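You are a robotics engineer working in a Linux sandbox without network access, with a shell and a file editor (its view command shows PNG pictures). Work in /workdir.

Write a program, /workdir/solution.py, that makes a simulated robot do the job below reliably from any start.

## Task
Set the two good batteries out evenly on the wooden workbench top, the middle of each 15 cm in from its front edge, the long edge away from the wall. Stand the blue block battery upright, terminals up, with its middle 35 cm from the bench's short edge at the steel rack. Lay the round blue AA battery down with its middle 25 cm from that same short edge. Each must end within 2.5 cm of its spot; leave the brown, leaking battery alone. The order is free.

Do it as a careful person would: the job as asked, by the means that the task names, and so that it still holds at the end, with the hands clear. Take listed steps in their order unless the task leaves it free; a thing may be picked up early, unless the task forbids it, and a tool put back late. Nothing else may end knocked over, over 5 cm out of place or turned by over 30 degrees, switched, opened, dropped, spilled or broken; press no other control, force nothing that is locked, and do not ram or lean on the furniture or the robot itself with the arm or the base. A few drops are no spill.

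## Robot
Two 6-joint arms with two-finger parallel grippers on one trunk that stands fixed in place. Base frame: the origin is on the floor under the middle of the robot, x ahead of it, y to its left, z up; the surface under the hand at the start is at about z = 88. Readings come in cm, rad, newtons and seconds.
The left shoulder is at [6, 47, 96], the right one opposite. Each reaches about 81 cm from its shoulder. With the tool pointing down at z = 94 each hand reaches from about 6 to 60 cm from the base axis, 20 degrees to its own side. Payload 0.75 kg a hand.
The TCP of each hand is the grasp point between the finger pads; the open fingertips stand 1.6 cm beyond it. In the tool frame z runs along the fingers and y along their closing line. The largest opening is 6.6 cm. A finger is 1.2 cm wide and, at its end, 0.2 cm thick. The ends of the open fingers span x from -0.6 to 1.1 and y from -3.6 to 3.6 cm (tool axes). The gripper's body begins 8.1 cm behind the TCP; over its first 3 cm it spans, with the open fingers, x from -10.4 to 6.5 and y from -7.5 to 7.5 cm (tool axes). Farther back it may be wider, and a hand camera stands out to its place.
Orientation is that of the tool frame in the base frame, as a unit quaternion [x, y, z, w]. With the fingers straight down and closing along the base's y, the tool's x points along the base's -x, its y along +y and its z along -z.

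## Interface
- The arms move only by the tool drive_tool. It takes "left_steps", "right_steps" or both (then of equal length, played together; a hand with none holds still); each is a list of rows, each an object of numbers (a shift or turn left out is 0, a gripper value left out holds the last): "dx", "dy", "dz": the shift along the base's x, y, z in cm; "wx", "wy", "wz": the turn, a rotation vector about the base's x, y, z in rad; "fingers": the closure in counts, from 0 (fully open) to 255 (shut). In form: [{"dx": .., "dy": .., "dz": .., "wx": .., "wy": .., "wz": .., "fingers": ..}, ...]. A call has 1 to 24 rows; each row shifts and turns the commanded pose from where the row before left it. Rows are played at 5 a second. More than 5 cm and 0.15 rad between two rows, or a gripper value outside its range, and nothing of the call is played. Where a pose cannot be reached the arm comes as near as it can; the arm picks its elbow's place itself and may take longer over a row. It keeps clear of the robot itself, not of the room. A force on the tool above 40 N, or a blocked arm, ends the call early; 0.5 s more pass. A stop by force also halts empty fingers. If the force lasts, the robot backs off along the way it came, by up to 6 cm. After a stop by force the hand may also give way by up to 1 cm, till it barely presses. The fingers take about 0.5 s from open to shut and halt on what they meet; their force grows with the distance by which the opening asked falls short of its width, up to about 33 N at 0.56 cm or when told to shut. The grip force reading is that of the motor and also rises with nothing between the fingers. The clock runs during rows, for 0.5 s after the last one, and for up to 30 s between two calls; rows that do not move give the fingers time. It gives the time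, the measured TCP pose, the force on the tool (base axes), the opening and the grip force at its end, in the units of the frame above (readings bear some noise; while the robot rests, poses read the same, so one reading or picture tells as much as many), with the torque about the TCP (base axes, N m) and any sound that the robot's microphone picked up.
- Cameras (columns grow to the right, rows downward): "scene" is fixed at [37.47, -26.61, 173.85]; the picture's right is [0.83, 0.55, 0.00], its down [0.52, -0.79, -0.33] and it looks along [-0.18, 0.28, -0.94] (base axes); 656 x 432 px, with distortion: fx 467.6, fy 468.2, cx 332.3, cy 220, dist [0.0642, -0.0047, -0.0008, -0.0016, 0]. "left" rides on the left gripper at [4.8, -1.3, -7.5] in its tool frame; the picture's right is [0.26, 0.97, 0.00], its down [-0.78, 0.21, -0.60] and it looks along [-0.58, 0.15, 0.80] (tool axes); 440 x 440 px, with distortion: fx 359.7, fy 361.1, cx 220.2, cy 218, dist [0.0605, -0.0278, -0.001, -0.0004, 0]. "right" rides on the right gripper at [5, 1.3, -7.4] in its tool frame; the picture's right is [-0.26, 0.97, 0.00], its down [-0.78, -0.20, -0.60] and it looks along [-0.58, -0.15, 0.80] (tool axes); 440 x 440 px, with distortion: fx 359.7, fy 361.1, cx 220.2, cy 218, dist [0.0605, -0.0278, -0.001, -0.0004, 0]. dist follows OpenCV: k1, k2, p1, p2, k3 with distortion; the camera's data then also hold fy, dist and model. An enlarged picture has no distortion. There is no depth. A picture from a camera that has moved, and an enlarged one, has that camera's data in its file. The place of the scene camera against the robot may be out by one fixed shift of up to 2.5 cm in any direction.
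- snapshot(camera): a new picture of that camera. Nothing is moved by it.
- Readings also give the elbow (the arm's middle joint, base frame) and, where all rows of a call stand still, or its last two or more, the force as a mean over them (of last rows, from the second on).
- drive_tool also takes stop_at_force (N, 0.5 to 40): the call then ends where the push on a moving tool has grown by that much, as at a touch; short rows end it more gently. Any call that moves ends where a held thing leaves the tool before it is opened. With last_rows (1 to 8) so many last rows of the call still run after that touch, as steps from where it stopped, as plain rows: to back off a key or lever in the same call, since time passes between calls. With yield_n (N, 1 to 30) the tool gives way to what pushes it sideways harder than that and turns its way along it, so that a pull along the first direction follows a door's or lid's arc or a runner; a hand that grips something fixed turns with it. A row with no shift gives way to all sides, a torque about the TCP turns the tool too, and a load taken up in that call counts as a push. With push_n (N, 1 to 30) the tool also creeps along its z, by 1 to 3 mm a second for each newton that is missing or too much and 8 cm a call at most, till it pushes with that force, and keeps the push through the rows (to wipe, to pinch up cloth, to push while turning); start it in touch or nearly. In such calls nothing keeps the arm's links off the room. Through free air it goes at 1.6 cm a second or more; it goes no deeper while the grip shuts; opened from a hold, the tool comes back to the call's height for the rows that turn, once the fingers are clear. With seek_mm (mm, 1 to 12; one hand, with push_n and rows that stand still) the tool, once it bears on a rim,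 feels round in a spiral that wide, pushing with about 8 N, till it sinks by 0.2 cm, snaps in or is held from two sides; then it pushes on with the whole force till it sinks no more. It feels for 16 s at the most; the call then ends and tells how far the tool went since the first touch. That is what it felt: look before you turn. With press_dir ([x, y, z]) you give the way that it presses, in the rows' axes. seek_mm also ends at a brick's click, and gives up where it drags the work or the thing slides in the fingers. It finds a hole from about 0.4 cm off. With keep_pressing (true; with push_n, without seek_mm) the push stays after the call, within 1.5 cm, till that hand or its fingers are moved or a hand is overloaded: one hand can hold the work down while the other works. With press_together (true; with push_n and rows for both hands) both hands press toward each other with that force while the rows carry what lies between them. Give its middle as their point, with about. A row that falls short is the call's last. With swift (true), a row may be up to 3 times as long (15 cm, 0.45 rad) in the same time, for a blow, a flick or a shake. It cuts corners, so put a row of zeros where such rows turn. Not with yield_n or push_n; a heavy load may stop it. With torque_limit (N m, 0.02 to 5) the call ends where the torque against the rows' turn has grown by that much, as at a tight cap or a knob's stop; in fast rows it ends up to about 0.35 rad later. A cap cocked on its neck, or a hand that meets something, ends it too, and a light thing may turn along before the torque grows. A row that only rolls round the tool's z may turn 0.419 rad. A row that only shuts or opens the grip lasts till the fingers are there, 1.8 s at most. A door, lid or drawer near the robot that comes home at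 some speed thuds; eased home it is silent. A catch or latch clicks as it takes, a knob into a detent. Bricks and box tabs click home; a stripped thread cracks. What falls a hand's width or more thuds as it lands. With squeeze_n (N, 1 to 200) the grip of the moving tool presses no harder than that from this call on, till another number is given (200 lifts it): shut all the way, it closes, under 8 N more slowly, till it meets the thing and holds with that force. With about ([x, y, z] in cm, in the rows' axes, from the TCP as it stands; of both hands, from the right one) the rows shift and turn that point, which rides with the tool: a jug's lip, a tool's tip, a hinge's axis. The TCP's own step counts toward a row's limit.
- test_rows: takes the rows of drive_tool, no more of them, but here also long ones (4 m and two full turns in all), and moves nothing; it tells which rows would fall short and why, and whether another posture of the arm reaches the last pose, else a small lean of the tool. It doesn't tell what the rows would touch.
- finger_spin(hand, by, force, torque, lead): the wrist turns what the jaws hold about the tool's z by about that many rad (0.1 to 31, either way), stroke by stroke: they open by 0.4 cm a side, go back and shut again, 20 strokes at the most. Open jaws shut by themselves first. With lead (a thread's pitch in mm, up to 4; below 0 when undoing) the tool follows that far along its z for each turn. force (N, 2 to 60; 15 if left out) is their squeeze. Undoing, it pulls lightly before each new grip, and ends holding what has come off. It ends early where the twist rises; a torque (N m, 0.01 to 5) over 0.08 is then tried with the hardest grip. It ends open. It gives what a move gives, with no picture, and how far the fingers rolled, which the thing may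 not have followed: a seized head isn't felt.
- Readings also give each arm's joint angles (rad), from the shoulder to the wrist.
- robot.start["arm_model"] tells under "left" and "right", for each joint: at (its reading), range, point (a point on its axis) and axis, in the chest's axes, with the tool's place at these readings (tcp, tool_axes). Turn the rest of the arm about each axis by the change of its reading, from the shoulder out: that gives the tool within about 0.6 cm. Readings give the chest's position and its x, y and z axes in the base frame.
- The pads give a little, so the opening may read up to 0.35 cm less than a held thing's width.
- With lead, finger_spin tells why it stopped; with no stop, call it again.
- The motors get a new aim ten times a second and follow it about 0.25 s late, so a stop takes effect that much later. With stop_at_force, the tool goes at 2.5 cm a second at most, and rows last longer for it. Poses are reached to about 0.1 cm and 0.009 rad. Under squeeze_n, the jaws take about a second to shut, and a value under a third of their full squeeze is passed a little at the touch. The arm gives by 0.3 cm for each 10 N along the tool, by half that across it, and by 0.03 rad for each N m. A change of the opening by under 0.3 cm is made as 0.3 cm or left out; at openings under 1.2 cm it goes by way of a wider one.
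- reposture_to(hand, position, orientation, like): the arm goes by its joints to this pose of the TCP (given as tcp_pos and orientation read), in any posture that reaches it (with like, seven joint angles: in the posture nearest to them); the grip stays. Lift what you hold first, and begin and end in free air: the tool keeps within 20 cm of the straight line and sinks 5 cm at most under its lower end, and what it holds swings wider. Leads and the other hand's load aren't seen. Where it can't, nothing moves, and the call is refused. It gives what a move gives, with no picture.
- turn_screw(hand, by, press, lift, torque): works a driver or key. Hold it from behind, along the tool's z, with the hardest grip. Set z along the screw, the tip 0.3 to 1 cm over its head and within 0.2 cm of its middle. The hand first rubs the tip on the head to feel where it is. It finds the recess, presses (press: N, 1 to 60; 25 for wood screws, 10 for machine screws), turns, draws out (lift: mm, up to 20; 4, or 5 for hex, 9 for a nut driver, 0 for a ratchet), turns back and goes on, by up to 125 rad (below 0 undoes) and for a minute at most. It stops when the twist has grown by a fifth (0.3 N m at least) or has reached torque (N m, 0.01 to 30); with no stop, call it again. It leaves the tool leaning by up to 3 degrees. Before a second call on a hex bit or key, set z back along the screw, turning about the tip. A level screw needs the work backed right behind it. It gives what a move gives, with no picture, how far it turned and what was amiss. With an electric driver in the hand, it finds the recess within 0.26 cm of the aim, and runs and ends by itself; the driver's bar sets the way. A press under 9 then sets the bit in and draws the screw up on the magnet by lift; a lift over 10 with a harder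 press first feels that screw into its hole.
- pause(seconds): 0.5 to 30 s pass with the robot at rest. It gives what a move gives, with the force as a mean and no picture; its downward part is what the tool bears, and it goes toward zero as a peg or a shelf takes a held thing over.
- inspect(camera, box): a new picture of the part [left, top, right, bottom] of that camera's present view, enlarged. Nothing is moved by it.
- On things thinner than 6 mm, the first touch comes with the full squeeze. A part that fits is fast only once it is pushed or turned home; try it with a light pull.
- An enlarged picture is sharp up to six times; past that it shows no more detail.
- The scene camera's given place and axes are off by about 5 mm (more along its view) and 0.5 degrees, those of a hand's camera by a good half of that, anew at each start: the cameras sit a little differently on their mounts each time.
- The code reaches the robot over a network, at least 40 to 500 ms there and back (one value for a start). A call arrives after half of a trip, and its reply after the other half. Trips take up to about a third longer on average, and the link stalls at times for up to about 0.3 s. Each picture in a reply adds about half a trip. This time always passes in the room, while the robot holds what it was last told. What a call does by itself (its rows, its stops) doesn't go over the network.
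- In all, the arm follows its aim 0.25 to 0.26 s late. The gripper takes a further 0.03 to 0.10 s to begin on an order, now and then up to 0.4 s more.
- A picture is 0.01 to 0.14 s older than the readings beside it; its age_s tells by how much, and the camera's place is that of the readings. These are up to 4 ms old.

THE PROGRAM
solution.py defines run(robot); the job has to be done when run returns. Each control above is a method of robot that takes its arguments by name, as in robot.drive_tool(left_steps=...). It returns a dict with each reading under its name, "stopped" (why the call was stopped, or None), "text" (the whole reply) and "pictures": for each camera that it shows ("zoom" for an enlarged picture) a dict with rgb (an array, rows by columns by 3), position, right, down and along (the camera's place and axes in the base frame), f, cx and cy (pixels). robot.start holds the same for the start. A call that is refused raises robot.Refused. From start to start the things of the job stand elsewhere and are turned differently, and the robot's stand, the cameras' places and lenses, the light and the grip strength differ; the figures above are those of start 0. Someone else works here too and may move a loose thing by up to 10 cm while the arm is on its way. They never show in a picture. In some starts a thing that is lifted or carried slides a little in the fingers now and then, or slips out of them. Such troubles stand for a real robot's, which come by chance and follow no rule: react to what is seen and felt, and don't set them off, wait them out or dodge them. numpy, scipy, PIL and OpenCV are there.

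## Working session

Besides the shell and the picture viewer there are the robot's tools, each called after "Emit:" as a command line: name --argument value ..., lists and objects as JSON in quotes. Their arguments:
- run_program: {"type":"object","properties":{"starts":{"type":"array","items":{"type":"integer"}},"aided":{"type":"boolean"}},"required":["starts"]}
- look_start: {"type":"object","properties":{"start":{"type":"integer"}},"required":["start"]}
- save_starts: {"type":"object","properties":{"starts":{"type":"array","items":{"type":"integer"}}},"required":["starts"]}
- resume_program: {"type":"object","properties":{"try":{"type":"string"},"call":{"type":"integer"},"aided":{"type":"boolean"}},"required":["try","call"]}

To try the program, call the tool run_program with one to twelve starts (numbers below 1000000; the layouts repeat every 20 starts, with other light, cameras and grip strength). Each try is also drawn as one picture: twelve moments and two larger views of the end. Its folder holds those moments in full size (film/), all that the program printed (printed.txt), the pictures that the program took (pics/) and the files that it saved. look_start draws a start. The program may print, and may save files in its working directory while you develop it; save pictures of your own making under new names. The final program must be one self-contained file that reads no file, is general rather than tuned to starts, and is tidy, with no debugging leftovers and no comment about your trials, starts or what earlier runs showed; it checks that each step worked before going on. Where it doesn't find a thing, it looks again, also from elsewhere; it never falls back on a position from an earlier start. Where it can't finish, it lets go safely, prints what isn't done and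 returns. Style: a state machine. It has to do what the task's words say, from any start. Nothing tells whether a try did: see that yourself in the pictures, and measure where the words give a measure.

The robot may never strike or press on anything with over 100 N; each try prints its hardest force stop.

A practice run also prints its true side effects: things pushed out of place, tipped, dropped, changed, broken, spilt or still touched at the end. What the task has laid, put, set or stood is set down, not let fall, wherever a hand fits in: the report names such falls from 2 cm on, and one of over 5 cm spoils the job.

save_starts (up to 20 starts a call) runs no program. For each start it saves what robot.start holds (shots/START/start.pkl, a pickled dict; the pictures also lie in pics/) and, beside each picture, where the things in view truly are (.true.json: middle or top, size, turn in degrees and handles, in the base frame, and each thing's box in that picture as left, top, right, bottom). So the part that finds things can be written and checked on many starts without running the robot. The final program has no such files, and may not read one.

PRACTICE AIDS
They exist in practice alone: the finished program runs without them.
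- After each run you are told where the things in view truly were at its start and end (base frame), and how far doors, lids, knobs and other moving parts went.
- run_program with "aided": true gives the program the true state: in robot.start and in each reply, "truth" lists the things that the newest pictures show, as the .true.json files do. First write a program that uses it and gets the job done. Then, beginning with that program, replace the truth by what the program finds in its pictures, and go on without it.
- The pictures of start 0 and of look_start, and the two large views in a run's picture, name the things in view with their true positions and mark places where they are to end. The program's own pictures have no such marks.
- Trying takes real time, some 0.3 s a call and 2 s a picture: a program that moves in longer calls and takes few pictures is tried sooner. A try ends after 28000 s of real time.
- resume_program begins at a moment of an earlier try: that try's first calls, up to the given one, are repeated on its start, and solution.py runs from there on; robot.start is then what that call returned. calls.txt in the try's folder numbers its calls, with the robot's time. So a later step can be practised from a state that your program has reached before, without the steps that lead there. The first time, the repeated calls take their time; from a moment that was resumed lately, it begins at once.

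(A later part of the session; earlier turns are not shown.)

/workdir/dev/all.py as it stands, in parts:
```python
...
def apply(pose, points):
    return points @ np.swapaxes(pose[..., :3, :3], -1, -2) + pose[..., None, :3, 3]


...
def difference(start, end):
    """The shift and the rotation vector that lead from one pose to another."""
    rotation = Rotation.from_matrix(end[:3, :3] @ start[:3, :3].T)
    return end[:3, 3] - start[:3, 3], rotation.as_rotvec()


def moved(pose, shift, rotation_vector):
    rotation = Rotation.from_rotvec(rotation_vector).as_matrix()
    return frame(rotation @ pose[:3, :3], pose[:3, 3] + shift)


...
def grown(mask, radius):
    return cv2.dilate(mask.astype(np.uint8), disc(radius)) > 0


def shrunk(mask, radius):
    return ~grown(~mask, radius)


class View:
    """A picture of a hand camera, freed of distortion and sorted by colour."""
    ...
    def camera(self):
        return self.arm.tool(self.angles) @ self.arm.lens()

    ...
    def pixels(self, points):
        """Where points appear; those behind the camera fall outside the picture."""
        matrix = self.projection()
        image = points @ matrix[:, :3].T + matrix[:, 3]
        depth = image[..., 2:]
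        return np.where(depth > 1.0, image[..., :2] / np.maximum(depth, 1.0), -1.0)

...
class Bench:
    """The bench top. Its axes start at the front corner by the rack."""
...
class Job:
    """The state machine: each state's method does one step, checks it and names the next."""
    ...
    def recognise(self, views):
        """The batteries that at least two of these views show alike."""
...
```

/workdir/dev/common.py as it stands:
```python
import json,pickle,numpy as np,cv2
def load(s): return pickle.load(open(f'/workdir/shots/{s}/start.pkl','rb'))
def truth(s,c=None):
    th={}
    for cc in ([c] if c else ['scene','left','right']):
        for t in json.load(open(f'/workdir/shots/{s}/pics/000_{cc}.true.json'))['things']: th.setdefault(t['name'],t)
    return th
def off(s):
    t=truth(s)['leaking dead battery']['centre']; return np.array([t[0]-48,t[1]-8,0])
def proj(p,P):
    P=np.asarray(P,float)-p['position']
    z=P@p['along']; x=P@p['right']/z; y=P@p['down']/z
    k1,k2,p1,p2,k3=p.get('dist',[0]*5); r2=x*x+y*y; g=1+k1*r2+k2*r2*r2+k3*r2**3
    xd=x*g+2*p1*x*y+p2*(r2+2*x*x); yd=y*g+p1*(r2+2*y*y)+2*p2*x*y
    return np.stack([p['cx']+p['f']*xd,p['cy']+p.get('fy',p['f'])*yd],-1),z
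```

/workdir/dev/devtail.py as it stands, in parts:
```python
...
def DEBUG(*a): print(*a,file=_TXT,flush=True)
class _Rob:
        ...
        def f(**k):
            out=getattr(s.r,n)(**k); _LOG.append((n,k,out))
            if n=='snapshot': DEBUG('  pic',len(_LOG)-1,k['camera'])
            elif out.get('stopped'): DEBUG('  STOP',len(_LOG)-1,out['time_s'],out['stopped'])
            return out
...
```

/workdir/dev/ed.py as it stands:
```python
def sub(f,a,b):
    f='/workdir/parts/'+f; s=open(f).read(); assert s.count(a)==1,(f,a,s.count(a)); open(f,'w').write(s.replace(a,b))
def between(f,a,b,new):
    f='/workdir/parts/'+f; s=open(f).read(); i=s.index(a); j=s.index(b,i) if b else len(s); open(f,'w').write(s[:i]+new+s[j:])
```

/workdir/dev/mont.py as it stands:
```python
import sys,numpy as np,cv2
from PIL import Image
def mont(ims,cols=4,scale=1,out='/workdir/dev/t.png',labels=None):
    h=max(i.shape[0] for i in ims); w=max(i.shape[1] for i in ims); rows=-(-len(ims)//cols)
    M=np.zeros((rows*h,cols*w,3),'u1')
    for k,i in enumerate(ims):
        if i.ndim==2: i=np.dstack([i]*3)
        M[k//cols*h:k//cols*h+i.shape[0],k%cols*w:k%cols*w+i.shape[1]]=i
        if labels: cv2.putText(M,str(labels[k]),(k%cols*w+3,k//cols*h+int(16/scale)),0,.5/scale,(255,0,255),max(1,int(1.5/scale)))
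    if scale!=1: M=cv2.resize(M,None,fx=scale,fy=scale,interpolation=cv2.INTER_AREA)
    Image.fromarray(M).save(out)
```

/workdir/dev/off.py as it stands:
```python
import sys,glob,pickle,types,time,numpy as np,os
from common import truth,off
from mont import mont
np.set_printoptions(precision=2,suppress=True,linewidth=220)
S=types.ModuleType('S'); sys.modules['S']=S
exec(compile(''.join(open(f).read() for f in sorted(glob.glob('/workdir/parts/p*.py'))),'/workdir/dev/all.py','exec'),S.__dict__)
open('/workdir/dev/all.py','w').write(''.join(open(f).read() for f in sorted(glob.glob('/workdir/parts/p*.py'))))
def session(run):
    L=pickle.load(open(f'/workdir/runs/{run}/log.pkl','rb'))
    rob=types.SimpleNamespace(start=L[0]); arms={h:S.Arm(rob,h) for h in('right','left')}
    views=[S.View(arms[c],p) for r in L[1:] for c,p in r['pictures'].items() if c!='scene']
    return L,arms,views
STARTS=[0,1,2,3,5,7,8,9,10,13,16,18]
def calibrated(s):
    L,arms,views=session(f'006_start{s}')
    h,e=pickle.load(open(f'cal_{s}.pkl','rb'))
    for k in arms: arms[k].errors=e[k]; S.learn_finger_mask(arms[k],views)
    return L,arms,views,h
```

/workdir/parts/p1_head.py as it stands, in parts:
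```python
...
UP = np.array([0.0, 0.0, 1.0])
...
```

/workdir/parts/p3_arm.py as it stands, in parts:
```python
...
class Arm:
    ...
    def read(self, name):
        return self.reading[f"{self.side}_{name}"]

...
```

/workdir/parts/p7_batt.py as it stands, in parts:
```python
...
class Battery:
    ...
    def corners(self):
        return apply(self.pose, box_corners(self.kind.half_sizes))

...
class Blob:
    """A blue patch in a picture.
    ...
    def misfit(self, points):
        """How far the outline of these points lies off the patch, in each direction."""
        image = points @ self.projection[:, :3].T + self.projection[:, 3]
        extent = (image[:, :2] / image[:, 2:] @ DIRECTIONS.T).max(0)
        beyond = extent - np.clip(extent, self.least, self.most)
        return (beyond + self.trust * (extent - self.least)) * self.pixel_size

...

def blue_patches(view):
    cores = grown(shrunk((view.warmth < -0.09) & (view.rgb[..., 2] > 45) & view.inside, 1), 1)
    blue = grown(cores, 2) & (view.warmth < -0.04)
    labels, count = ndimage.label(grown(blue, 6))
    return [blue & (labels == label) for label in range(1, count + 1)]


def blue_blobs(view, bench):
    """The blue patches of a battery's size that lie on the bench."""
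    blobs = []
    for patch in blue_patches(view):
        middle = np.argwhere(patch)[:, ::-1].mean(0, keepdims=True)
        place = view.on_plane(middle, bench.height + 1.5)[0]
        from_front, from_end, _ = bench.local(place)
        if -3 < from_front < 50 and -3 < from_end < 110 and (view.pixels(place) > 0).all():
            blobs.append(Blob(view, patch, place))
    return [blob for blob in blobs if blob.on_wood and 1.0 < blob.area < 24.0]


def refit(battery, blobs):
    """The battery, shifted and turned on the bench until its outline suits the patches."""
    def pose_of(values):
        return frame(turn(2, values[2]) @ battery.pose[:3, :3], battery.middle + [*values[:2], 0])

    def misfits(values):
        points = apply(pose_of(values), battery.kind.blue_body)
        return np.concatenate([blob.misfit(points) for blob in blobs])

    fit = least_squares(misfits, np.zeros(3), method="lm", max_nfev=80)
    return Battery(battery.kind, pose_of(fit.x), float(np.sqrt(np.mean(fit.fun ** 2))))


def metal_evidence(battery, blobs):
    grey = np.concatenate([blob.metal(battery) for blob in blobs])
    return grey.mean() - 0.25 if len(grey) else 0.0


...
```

View /workdir/dev/t.png

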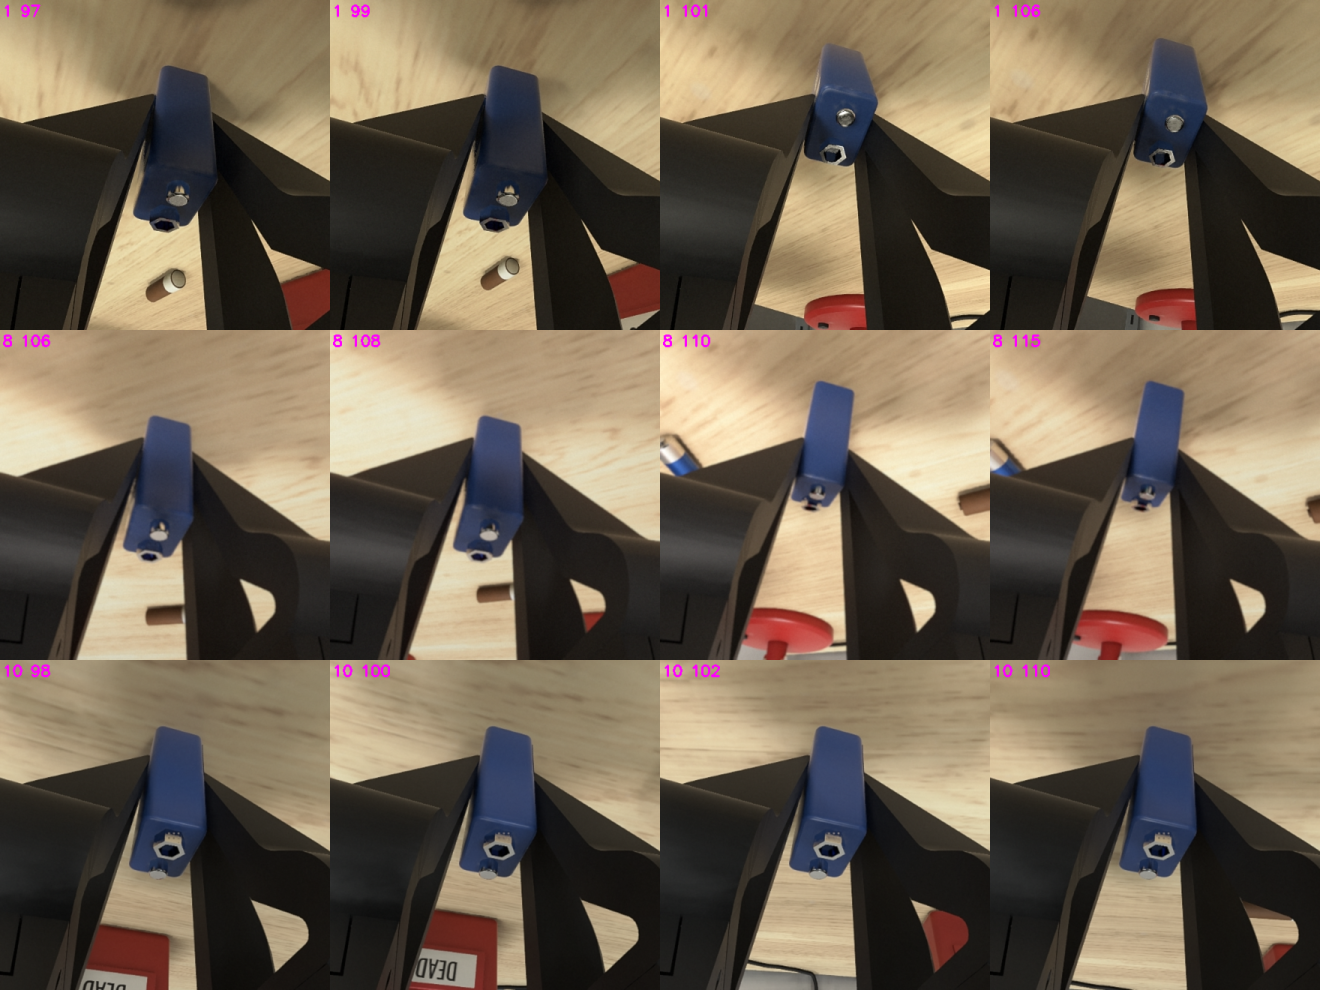

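```bash
cd /workdir/dev; python - <<'E'
from ed import *
between('p7_batt.py',"def blue_patches","def blue_blobs",'''def blue_patches(view, bridge):
    """The blue parts of a picture; those less than two `bridge` pixels apart count as one."""
    cores = grown(shrunk((view.warmth < -0.09) & (view.rgb[..., 2] > 35) & view.inside, 1), 1)
    blue = grown(cores, 2) & (view.warmth < -0.04)
    labels, count = ndimage.label(grown(blue, bridge))
    return [blue & (labels == label) for label in range(1, count + 1)]


''')
sub('p7_batt.py',"    for patch in blue_patches(view):","    for patch in blue_patches(view, round(100 / (view.camera()[2, 3] - bench.height) - 1.5)):")
between('p7_batt.py',"def refit(","def metal_evidence",'''def fit_outline(kind, pose_of, start, blobs):
    """The battery whose outline suits the patches best, among the poses pose_of(values)."""
    def misfits(values):
        points = apply(pose_of(values), kind.blue_body)
        return np.concatenate([blob.misfit(points) for blob in blobs])

    fit = least_squares(misfits, start, method="lm", max_nfev=80)
    return Battery(kind, pose_of(fit.x), float(np.sqrt(np.mean(fit.fun ** 2))))


def refit(battery, blobs):
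    """The battery, shifted and turned on the bench to where the patches show it."""
    def pose_of(values):
        return moved(battery.pose, [values[0], values[1], 0], values[2] * UP)

    return fit_outline(battery.kind, pose_of, np.zeros(3), blobs)


def refit_in_hand(battery, view):
    """The held battery, slid and swivelled between the pads as the view shows; or None."""
    tool = view.arm.tool(view.angles)
    rows, columns = np.indices(view.inside.shape)
    column, row = view.pixels(tool[:3, 3] + tool[:3, 2])
    by_pads = np.hypot(rows - row, columns - column) < 70
    patch = max(blue_patches(view, 8), key=lambda blue: (blue & by_pads).sum(), default=None)
    if patch is None or (patch & by_pads).sum() < 300:
        return None
    blob = Blob(view, patch, battery.middle)
    blob.trust = np.maximum(blob.trust, 0.3 * np.isfinite(blob.most))

    def pose_of(values):
        return moved(battery.pose, tool[:3, ::2][:, :2] @ values[:2], values[2] * tool[:3, 1])

    return min((fit_outline(battery.kind, pose_of, [0.0, slide, swivel], [blob])
                for slide in (0.0, 2.0) for swivel in (0.0, 0.4, -0.4)), key=lambda fit: fit.misfit)


''')
E
cat >> off.py <<'E'
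S.DEBUG=lambda *a:None
import re
def replay(run):
    D=pickle.load(open(f'/workdir/runs/{run}/log.pkl','rb')); L=D['log']
    job=S.Job(types.SimpleNamespace(start=L[0][2])); job.bench=S.Bench(D['bench'])
    for a,e,m in zip(job.arms,D['errors'],D['masks']): a.errors=e; a.finger_mask=m
    arms={a.side:a for a in job.arms}
    def view(i): c=L[i][1]['camera']; return S.View(arms[c],L[i][2]['pictures'][c])
    return job,L,view,open(f'/workdir/runs/{run}/dbg.txt').read()
E
cat > t9.py <<'E'
from off import *
import cv2
ims=[]
for s in range(1,13):
    job,L,view,txt=replay(f'008_start{s}')
    for m in re.finditer(r'STATE FIND (\w+) battery\n((?:(?!STATE FIND).)*?)STATE GRIP(.*?)STATE (CHECK|RECOVER)',txt,re.S):
        if m[4]=='RECOVER': continue
        pre=[int(x) for x in re.findall(r'pic (\d+)',m[2])]; post=[int(x) for x in re.findall(r'pic (\d+)',m[3])]
        b=job.recognise([view(i) for i in pre[-3:-1]]).get(S.AA if m[1]=='AA' else S.BLOCK)
        v=view(post[1]); held=np.linalg.inv(v.arm.tool(v.angles))@b.pose; out=''
        for i in post[1:]:
            v=view(i); T=v.arm.tool(v.angles); b0=S.Battery(b.kind,T@held); f=S.refit_in_hand(b0,v)
            if f is None: out+=' None'; continue
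            sh,ro=S.difference(b0.pose,f.pose); out+=' | %.2f %5.2f %5.2f %5.1f'%(f.misfit,sh@T[:3,0],sh[2],np.degrees(ro@T[:3,1]))
        print(s,m[1][:2],out,'| bottom %.2f'%(f.corners()[:,2].min()-job.bench.height))
E
python t9.py
```

```text
1 AA  | 0.02  0.09  0.41   7.2 | 0.02  0.11  0.45   7.9 | 0.02  0.04  0.22   9.9 | 0.02  0.08  0.27   8.0 | bottom 0.05
1 bl  | 0.04 -0.09  0.07   2.7 | 0.04 -0.05  0.09   2.9 | 0.03  0.38 -2.07 -18.1 | 0.02  0.45 -2.05 -12.8 | bottom -0.17
2 AA  | 0.05 -0.10 -0.35  -8.5 | 0.04 -0.08 -0.30  -7.0 | 0.04 -0.11 -0.33  -6.8 | 0.04 -0.11 -0.33  -7.2 | bottom -0.68
2 bl  | 0.02  0.08  0.09  -5.4 | 0.13 -0.77 -4.17 139.2 | 0.03  0.17  0.13  -3.7 | 0.03  0.16  0.13  -3.4 | bottom 0.03
3 AA  | 0.02  0.43  1.02  14.8 | 0.02  0.40  0.95  14.5 | 0.03  0.29  0.48  10.3 | 0.02  0.33  0.62  11.1 | bottom 0.32
3 bl  | 0.05  0.58  0.46 -10.3 | 0.06  0.57  0.48 -10.1 | 0.05  0.62  0.11  -7.6 | 0.05  0.62  0.10  -7.6 | bottom 0.46
4 AA  | 0.02 -0.14  0.07   3.9 | 0.02 -0.13  0.08   3.8 | 0.02 -0.15  0.05   3.7 | 0.02 -0.13  0.09   4.0 | bottom -0.08
4 bl  | 0.06 -0.08 -0.02   4.1 | 0.06 -0.09 -0.04   3.9 | 0.08 -0.09 -0.04   4.2 | 0.09 -0.23 -0.04  11.9 | bottom -0.25
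5 AA  | 0.03 -0.29 -0.59 -11.2 | 0.03 -0.25 -0.51 -10.5 | 0.03 -0.29 -0.58 -11.7 | 0.03 -0.30 -0.59 -11.4 | bottom -1.07
5 bl  | 0.04  0.29  0.31  -5.9 | 0.04  0.29  0.32  -5.9 | 0.04  0.35  0.10  -5.2 | 0.04  0.38 -0.09  -4.5 | bottom 0.21
6 AA  | 0.02  0.10  0.19   4.0 | 0.02  0.12  0.22   4.4 | 0.02  0.12  0.22   4.4 | 0.02  0.10  0.19   4.0 | bottom 0.00
6 bl  | 0.04  0.08  0.24  -0.8 | 0.04  0.09  0.27  -0.7 | 0.05  0.06  0.24   0.0 | 0.11  0.09  0.66   3.4 | bottom 0.59
7 AA  | 0.06 -0.28 -0.11   3.1 | 0.05 -0.25 -0.03   4.3 | 0.03 -0.47 -0.69  -7.7 | 0.05 -0.31 -0.60 -12.0 | bottom -1.14
7 bl  | 0.03  0.06 -0.01  -0.2 | 0.03  0.06 -0.01  -0.4 | 0.04  0.13 -0.05  -3.5 | 0.04 -0.01 -0.07   3.9 | bottom -0.11
8 AA  | 0.05 -0.11 -0.06  -1.2 | 0.05 -0.11 -0.05  -0.8 | 0.05 -0.11 -0.10   2.7 | 0.05 -0.11 -0.13  -0.7 | bottom -0.19
8 bl  | 0.06  0.29  0.29  -5.7 | 0.04  0.30  0.30  -5.7 | 0.03  0.87 -1.83  -0.7 | 0.03  0.86 -1.83  -0.7 | bottom 0.78
9 AA  | 0.05  0.15  0.68  10.6 | 0.05  0.22  0.82  12.3 | 0.03  0.15  0.64  10.6 | 0.03 -0.01  0.31   6.7 | bottom 0.04
9 bl  | 0.02 -0.01  0.18  -8.6 | 0.03  0.01  0.17  -7.2 | 0.09  0.37  1.21  -7.4 | 0.03  0.02  0.22  -9.2 | bottom 0.03
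10 AA  | 0.04 -0.08  0.08 -13.0 | 0.06 -0.08  0.10 -15.4 | 0.04 -0.11  0.01 -12.9 | 0.04 -0.09  0.05 -12.5 | bottom -0.51
10 bl  | 0.06  0.60  0.53 -13.6 | 0.06  0.61  0.55 -13.7 | 0.06  0.61  0.54 -13.7 | 0.06  0.61  0.54 -13.6 | bottom 0.29
11 AA  | 0.04 -0.26 -0.32  -8.1 | 0.04 -0.29 -0.38  -8.6 | 0.04 -0.31 -0.43 -10.5 | 0.04 -0.26 -0.32  -8.0 | bottom -0.67
11 bl  | 0.06  0.18  0.41  -6.3 | 0.05  0.20  0.42  -6.5 | 0.06  0.15  0.37  -5.5 | 0.06  0.17  0.37  -6.4 | bottom 0.21
12 AA  | 0.07 -1.58 -0.83  40.1 | 0.07 -1.58 -0.83  39.9 | 0.03 -0.19 -0.07 -12.8 | 0.04 -0.17 -0.04 -13.3 | bottom -0.60
12 bl  | 0.05  0.35  0.25 -10.3 | 0.06  0.36  0.25 -10.6 | 0.04  0.27  0.25  -7.8 | 0.04  0.27  0.26  -8.0 | bottom 0.04
```

```bash
cd /workdir/dev; cat > t10.py <<'E'
from off import *
import cv2
ims=[];lab=[];DATA=[]
for s in range(1,13):
    job,L,view,txt=replay(f'008_start{s}')
    for m in re.finditer(r'STATE FIND (\w+) battery\n((?:(?!STATE FIND).)*?)STATE GRIP(.*?)STATE (CHECK|RECOVER)',txt,re.S):
        if m[4]=='RECOVER': continue
        pre=[int(x) for x in re.findall(r'pic (\d+)',m[2])]; post=[int(x) for x in re.findall(r'pic (\d+)',m[3])]
        b=job.recognise([view(i) for i in pre[-3:-1]]).get(S.AA if m[1]=='AA' else S.BLOCK)
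        v=view(post[1]); held=np.linalg.inv(v.arm.tool(v.angles))@b.pose
        DATA.append((s,m[1],held,post))
        v=view(post[2]); T=v.arm.tool(v.angles)
        im=(255*(v.rgb/255).clip(0,1)**.7).astype('u1').copy()
        for p in S.blue_patches(v,8):
            cs,_=cv2.findContours(p.astype('u1'),cv2.RETR_LIST,cv2.CHAIN_APPROX_NONE); cv2.drawContours(im,cs,-1,(255,0,0),1)
        cv2.polylines(im,[cv2.convexHull(np.rint(v.pixels(S.apply(T@held,b.kind.blue_body))).astype('i4'))],True,(0,255,0))
        ims.append(im[40:330,120:320]); lab.append(s)
mont(ims,8,1,labels=lab); pickle.dump(DATA,open('held.pkl','wb'))
E
python t10.py
```

```text
(no output)
```

View /workdir/dev/t.png

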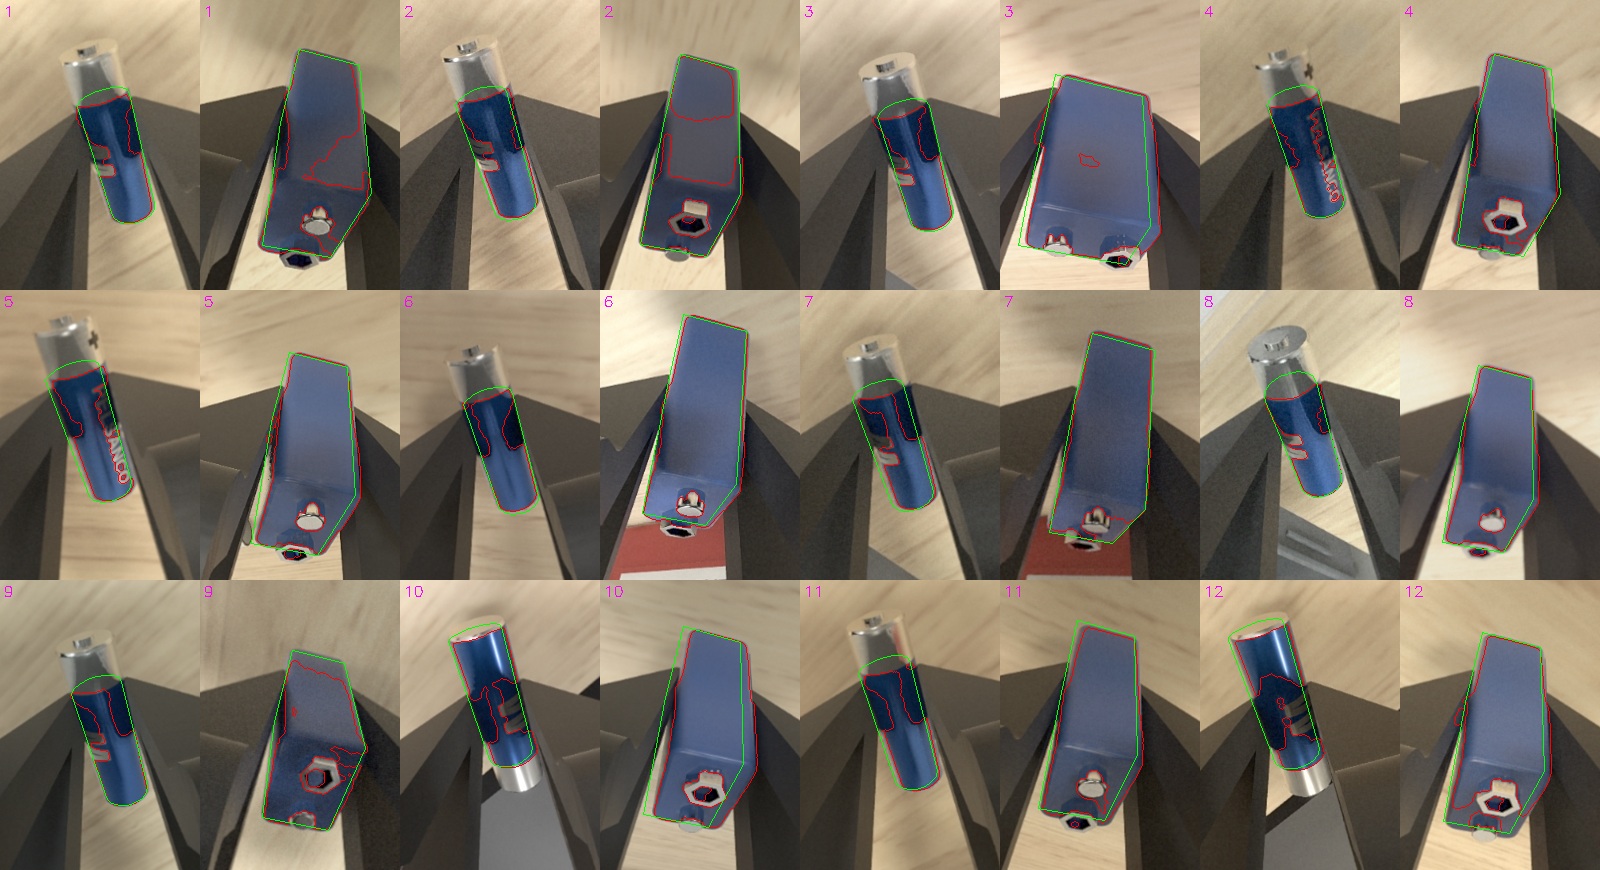

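```bash
cd /workdir/dev; python - <<'E'
from ed import *
between('p7_batt.py',"def refit_in_hand","def metal_evidence",'''def refit_in_hand(battery, view):
    """The held battery, slid and swivelled between the pads if the view shows that."""
    tool = view.arm.tool(view.angles)
    corridor = np.zeros(view.inside.shape, np.uint8)
    ends = view.pixels(apply(tool, np.array([[0.0, 0.0, -1.5], [1.0, 0.0, 2.5]])))
    cv2.line(corridor, *np.rint(ends).astype(int).tolist(), 1, 50)
    patches = [blue for blue in blue_patches(view, 4) if corridor[blue].sum() > 100]
    if not patches:
        return battery
    blob = Blob(view, np.any(patches, axis=0), battery.middle)
    blob.trust = 0.3 * np.isfinite(blob.most)

    def pose_of(values):
        across, along, down, swivel = np.r_[values, 0, 0, 0][:4]
        return moved(battery.pose, tool[:3, :3] @ [along, across, down], swivel * tool[:3, 1])

    unmoved = fit_outline(battery.kind, pose_of, [0.0], [blob])
    slid = min((fit_outline(battery.kind, pose_of, [0.0, 0.0, down, swivel], [blob])
                for down in (0.0, 2.0) for swivel in (0.0, 0.4, -0.4)), key=lambda fit: fit.misfit)
    DEBUG("  hand %.2f %.2f" % (unmoved.misfit, slid.misfit), np.r_[difference(battery.pose, slid.pose)[0] @ tool[:3, :3], np.degrees(difference(battery.pose, slid.pose)[1] @ tool[:3, 1])].round(1))
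    return slid if slid.misfit < 0.1 and unmoved.misfit > slid.misfit + 0.15 else battery


''')
E
cat > t9.py <<'E'
from off import *
S.DEBUG=lambda *a:print(*a,end=' |')
for s,k,held,post in pickle.load(open('held.pkl','rb')):
    job,L,view,txt=replay(f'008_start{s}'); print(s,k[:2],end='')
    for i in post[2:]:
        v=view(i); T=v.arm.tool(v.angles); S.refit_in_hand(S.Battery(S.AA if k=='AA' else S.BLOCK,T@held),v)
    print()
E
python t9.py
```

```text
1 AA  hand 0.03 0.02 [ 0.1 -0.  -0.4  7.9] |  hand 0.03 0.02 [ 0.  -0.  -0.1  9.1] |  hand 0.03 0.02 [ 0.1  0.  -0.3  8. ] |
1 bl  hand 0.06 0.03 [ 0.  -0.1 -0.2  0.8] |  hand 0.33 0.03 [  0.4  -0.    2.  -18.4] |  hand 0.39 0.02 [  0.5  -0.    2.  -13. ] |
2 AA  hand 0.03 0.02 [ 0.1  0.1 -0.3  5.1] |  hand 0.03 0.02 [ 0.1  0.1 -0.3  5.5] |  hand 0.03 0.02 [ 0.1  0.1 -0.3  5.4] |
2 bl  hand 0.04 0.03 [ 0.2 -0.  -0.2 -5.1] |  hand 0.04 0.02 [ 0.2 -0.  -0.2 -5.8] |  hand 0.05 0.03 [ 0.3 -0.1 -0.3 -6.7] |
3 AA  hand 0.03 0.02 [ 0.4 -0.  -0.9 14.1] |  hand 0.05 0.03 [ 0.5  0.1 -0.9 14.8] |  hand 0.04 0.02 [ 0.4  0.  -0.7 12.2] |
3 bl  hand 0.09 0.06 [ 0.5  0.  -0.6 -9.5] |  hand 0.17 0.03 [ 0.4  0.1  0.1 -1.9] |  hand 0.18 0.04 [ 0.4  0.1 -0.  -3.7] |
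4 AA  hand 0.04 0.02 [-0.   0.  -0.3  6.2] |  hand 0.05 0.02 [-0.1  0.  -0.3  6.4] |  hand 0.05 0.02 [-0.   0.  -0.4  7. ] |
4 bl  hand 0.04 0.03 [ 0.3 -0.2 -0.2 -6.5] |  hand 0.05 0.03 [ 0.3 -0.2 -0.3 -8.5] |  hand 0.07 0.04 [ 0.4 -0.2 -0.4 -9.9] |
5 AA  hand 0.03 0.01 [-0.1  0.1 -0.   2.4] |  hand 0.03 0.01 [-0.1  0.1  0.1  0.9] |  hand 0.03 0.01 [-0.2  0.1  0.1  1. ] |
5 bl  hand 0.06 0.04 [ 0.1  0.1 -0.2  0.1] |  hand 0.08 0.03 [0.1 0.1 0.1 2.4] |  hand 0.15 0.03 [0.1 0.1 0.3 3.1] |
6 AA  hand 0.02 0.02 [ 0.1  0.  -0.2  4.4] |  hand 0.02 0.02 [ 0.1 -0.  -0.2  4.3] |  hand 0.02 0.02 [ 0.1 -0.  -0.1  3.5] |
6 bl  hand 0.06 0.02 [ 0.   0.1 -0.2  0.3] |  hand 0.07 0.05 [ 0.1 -0.  -0.3 -0.2] |  hand 0.21 0.08 [ 0.1 -0.1 -0.7  3. ] |
7 AA  hand 0.07 0.03 [ 0.2  0.1 -0.9 17.7] |  hand 0.04 0.01 [-0.3  0.1  0.2  1.6] |  hand 0.03 0.02 [-0.   0.2 -0.2  5. ] |
7 bl  hand 0.04 0.03 [ 0.1 -0.  -0.  -0.6] |  hand 0.05 0.04 [ 0.1  0.  -0.  -4.5] |  hand 0.06 0.04 [ 0.1  0.   0.1 -2.2] |
8 AA  hand 0.05 0.03 [ 0.3  0.2 -1.  10.4] |  hand 0.05 0.03 [ 0.3  0.2 -1.  13.9] |  hand 0.05 0.03 [ 0.3  0.2 -0.9 11.2] |
8 bl  hand 0.06 0.03 [ 0.2  0.  -0.3 -3.5] |  hand 0.83 0.02 [0.7 0.1 1.9 2.7] |  hand 0.83 0.02 [0.7 0.1 1.9 2.9] |
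9 AA  hand 0.07 0.04 [ 0.6  0.1 -1.6 21.8] |  hand 0.05 0.03 [ 0.3  0.  -1.  15.8] |  hand 0.05 0.03 [ 0.3  0.1 -0.9 14.6] |
9 bl  hand 0.05 0.03 [-0.   0.  -0.1 -6.4] |  hand 0.48 0.09 [ 0.4 -0.  -1.2 -7.9] |  hand 0.06 0.03 [-0.   0.  -0.2 -8.5] |
10 AA  hand 0.08 0.02 [-0.   0.1 -0.2 -0.2] |  hand 0.08 0.02 [-0.1  0.1 -0.  -3.5] |  hand 0.06 0.02 [-0.1  0.1 -0.1  0. ] |
10 bl  hand 0.03 0.02 [ 0.   0.3 -0.1  0.2] |  hand 0.06 0.04 [ 0.4  0.1 -0.4 -8.9] |  hand 0.07 0.05 [ 0.4  0.1 -0.4 -9.5] |
11 AA  hand 0.05 0.02 [-0.1  0.1 -0.2  5.3] |  hand 0.09 0.04 [ 0.1  0.1 -1.1 18.8] |  hand 0.09 0.04 [ 0.2  0.2 -1.3 21.4] |
11 bl  hand 0.06 0.02 [-0.   0.1 -0.1 -1.4] |  hand 0.10 0.05 [-0.   0.1 -0.2 -0. ] |  hand 0.10 0.05 [-0.   0.1 -0.2 -0.6] |
12 AA  hand 0.10 0.01 [-0.1  0.1 -0.1  1.2] |  hand 0.10 0.01 [-0.2  0.1  0.1 -1.9] |  hand 0.09 0.01 [-0.1  0.1 -0.  -0.5] |
12 bl  hand 0.08 0.06 [  0.4  -0.   -0.4 -11.1] |  hand 0.05 0.04 [ 0.1  0.1 -0.1 -3. ] |  hand 0.06 0.04 [ 0.2  0.1 -0.2 -5. ] |
```

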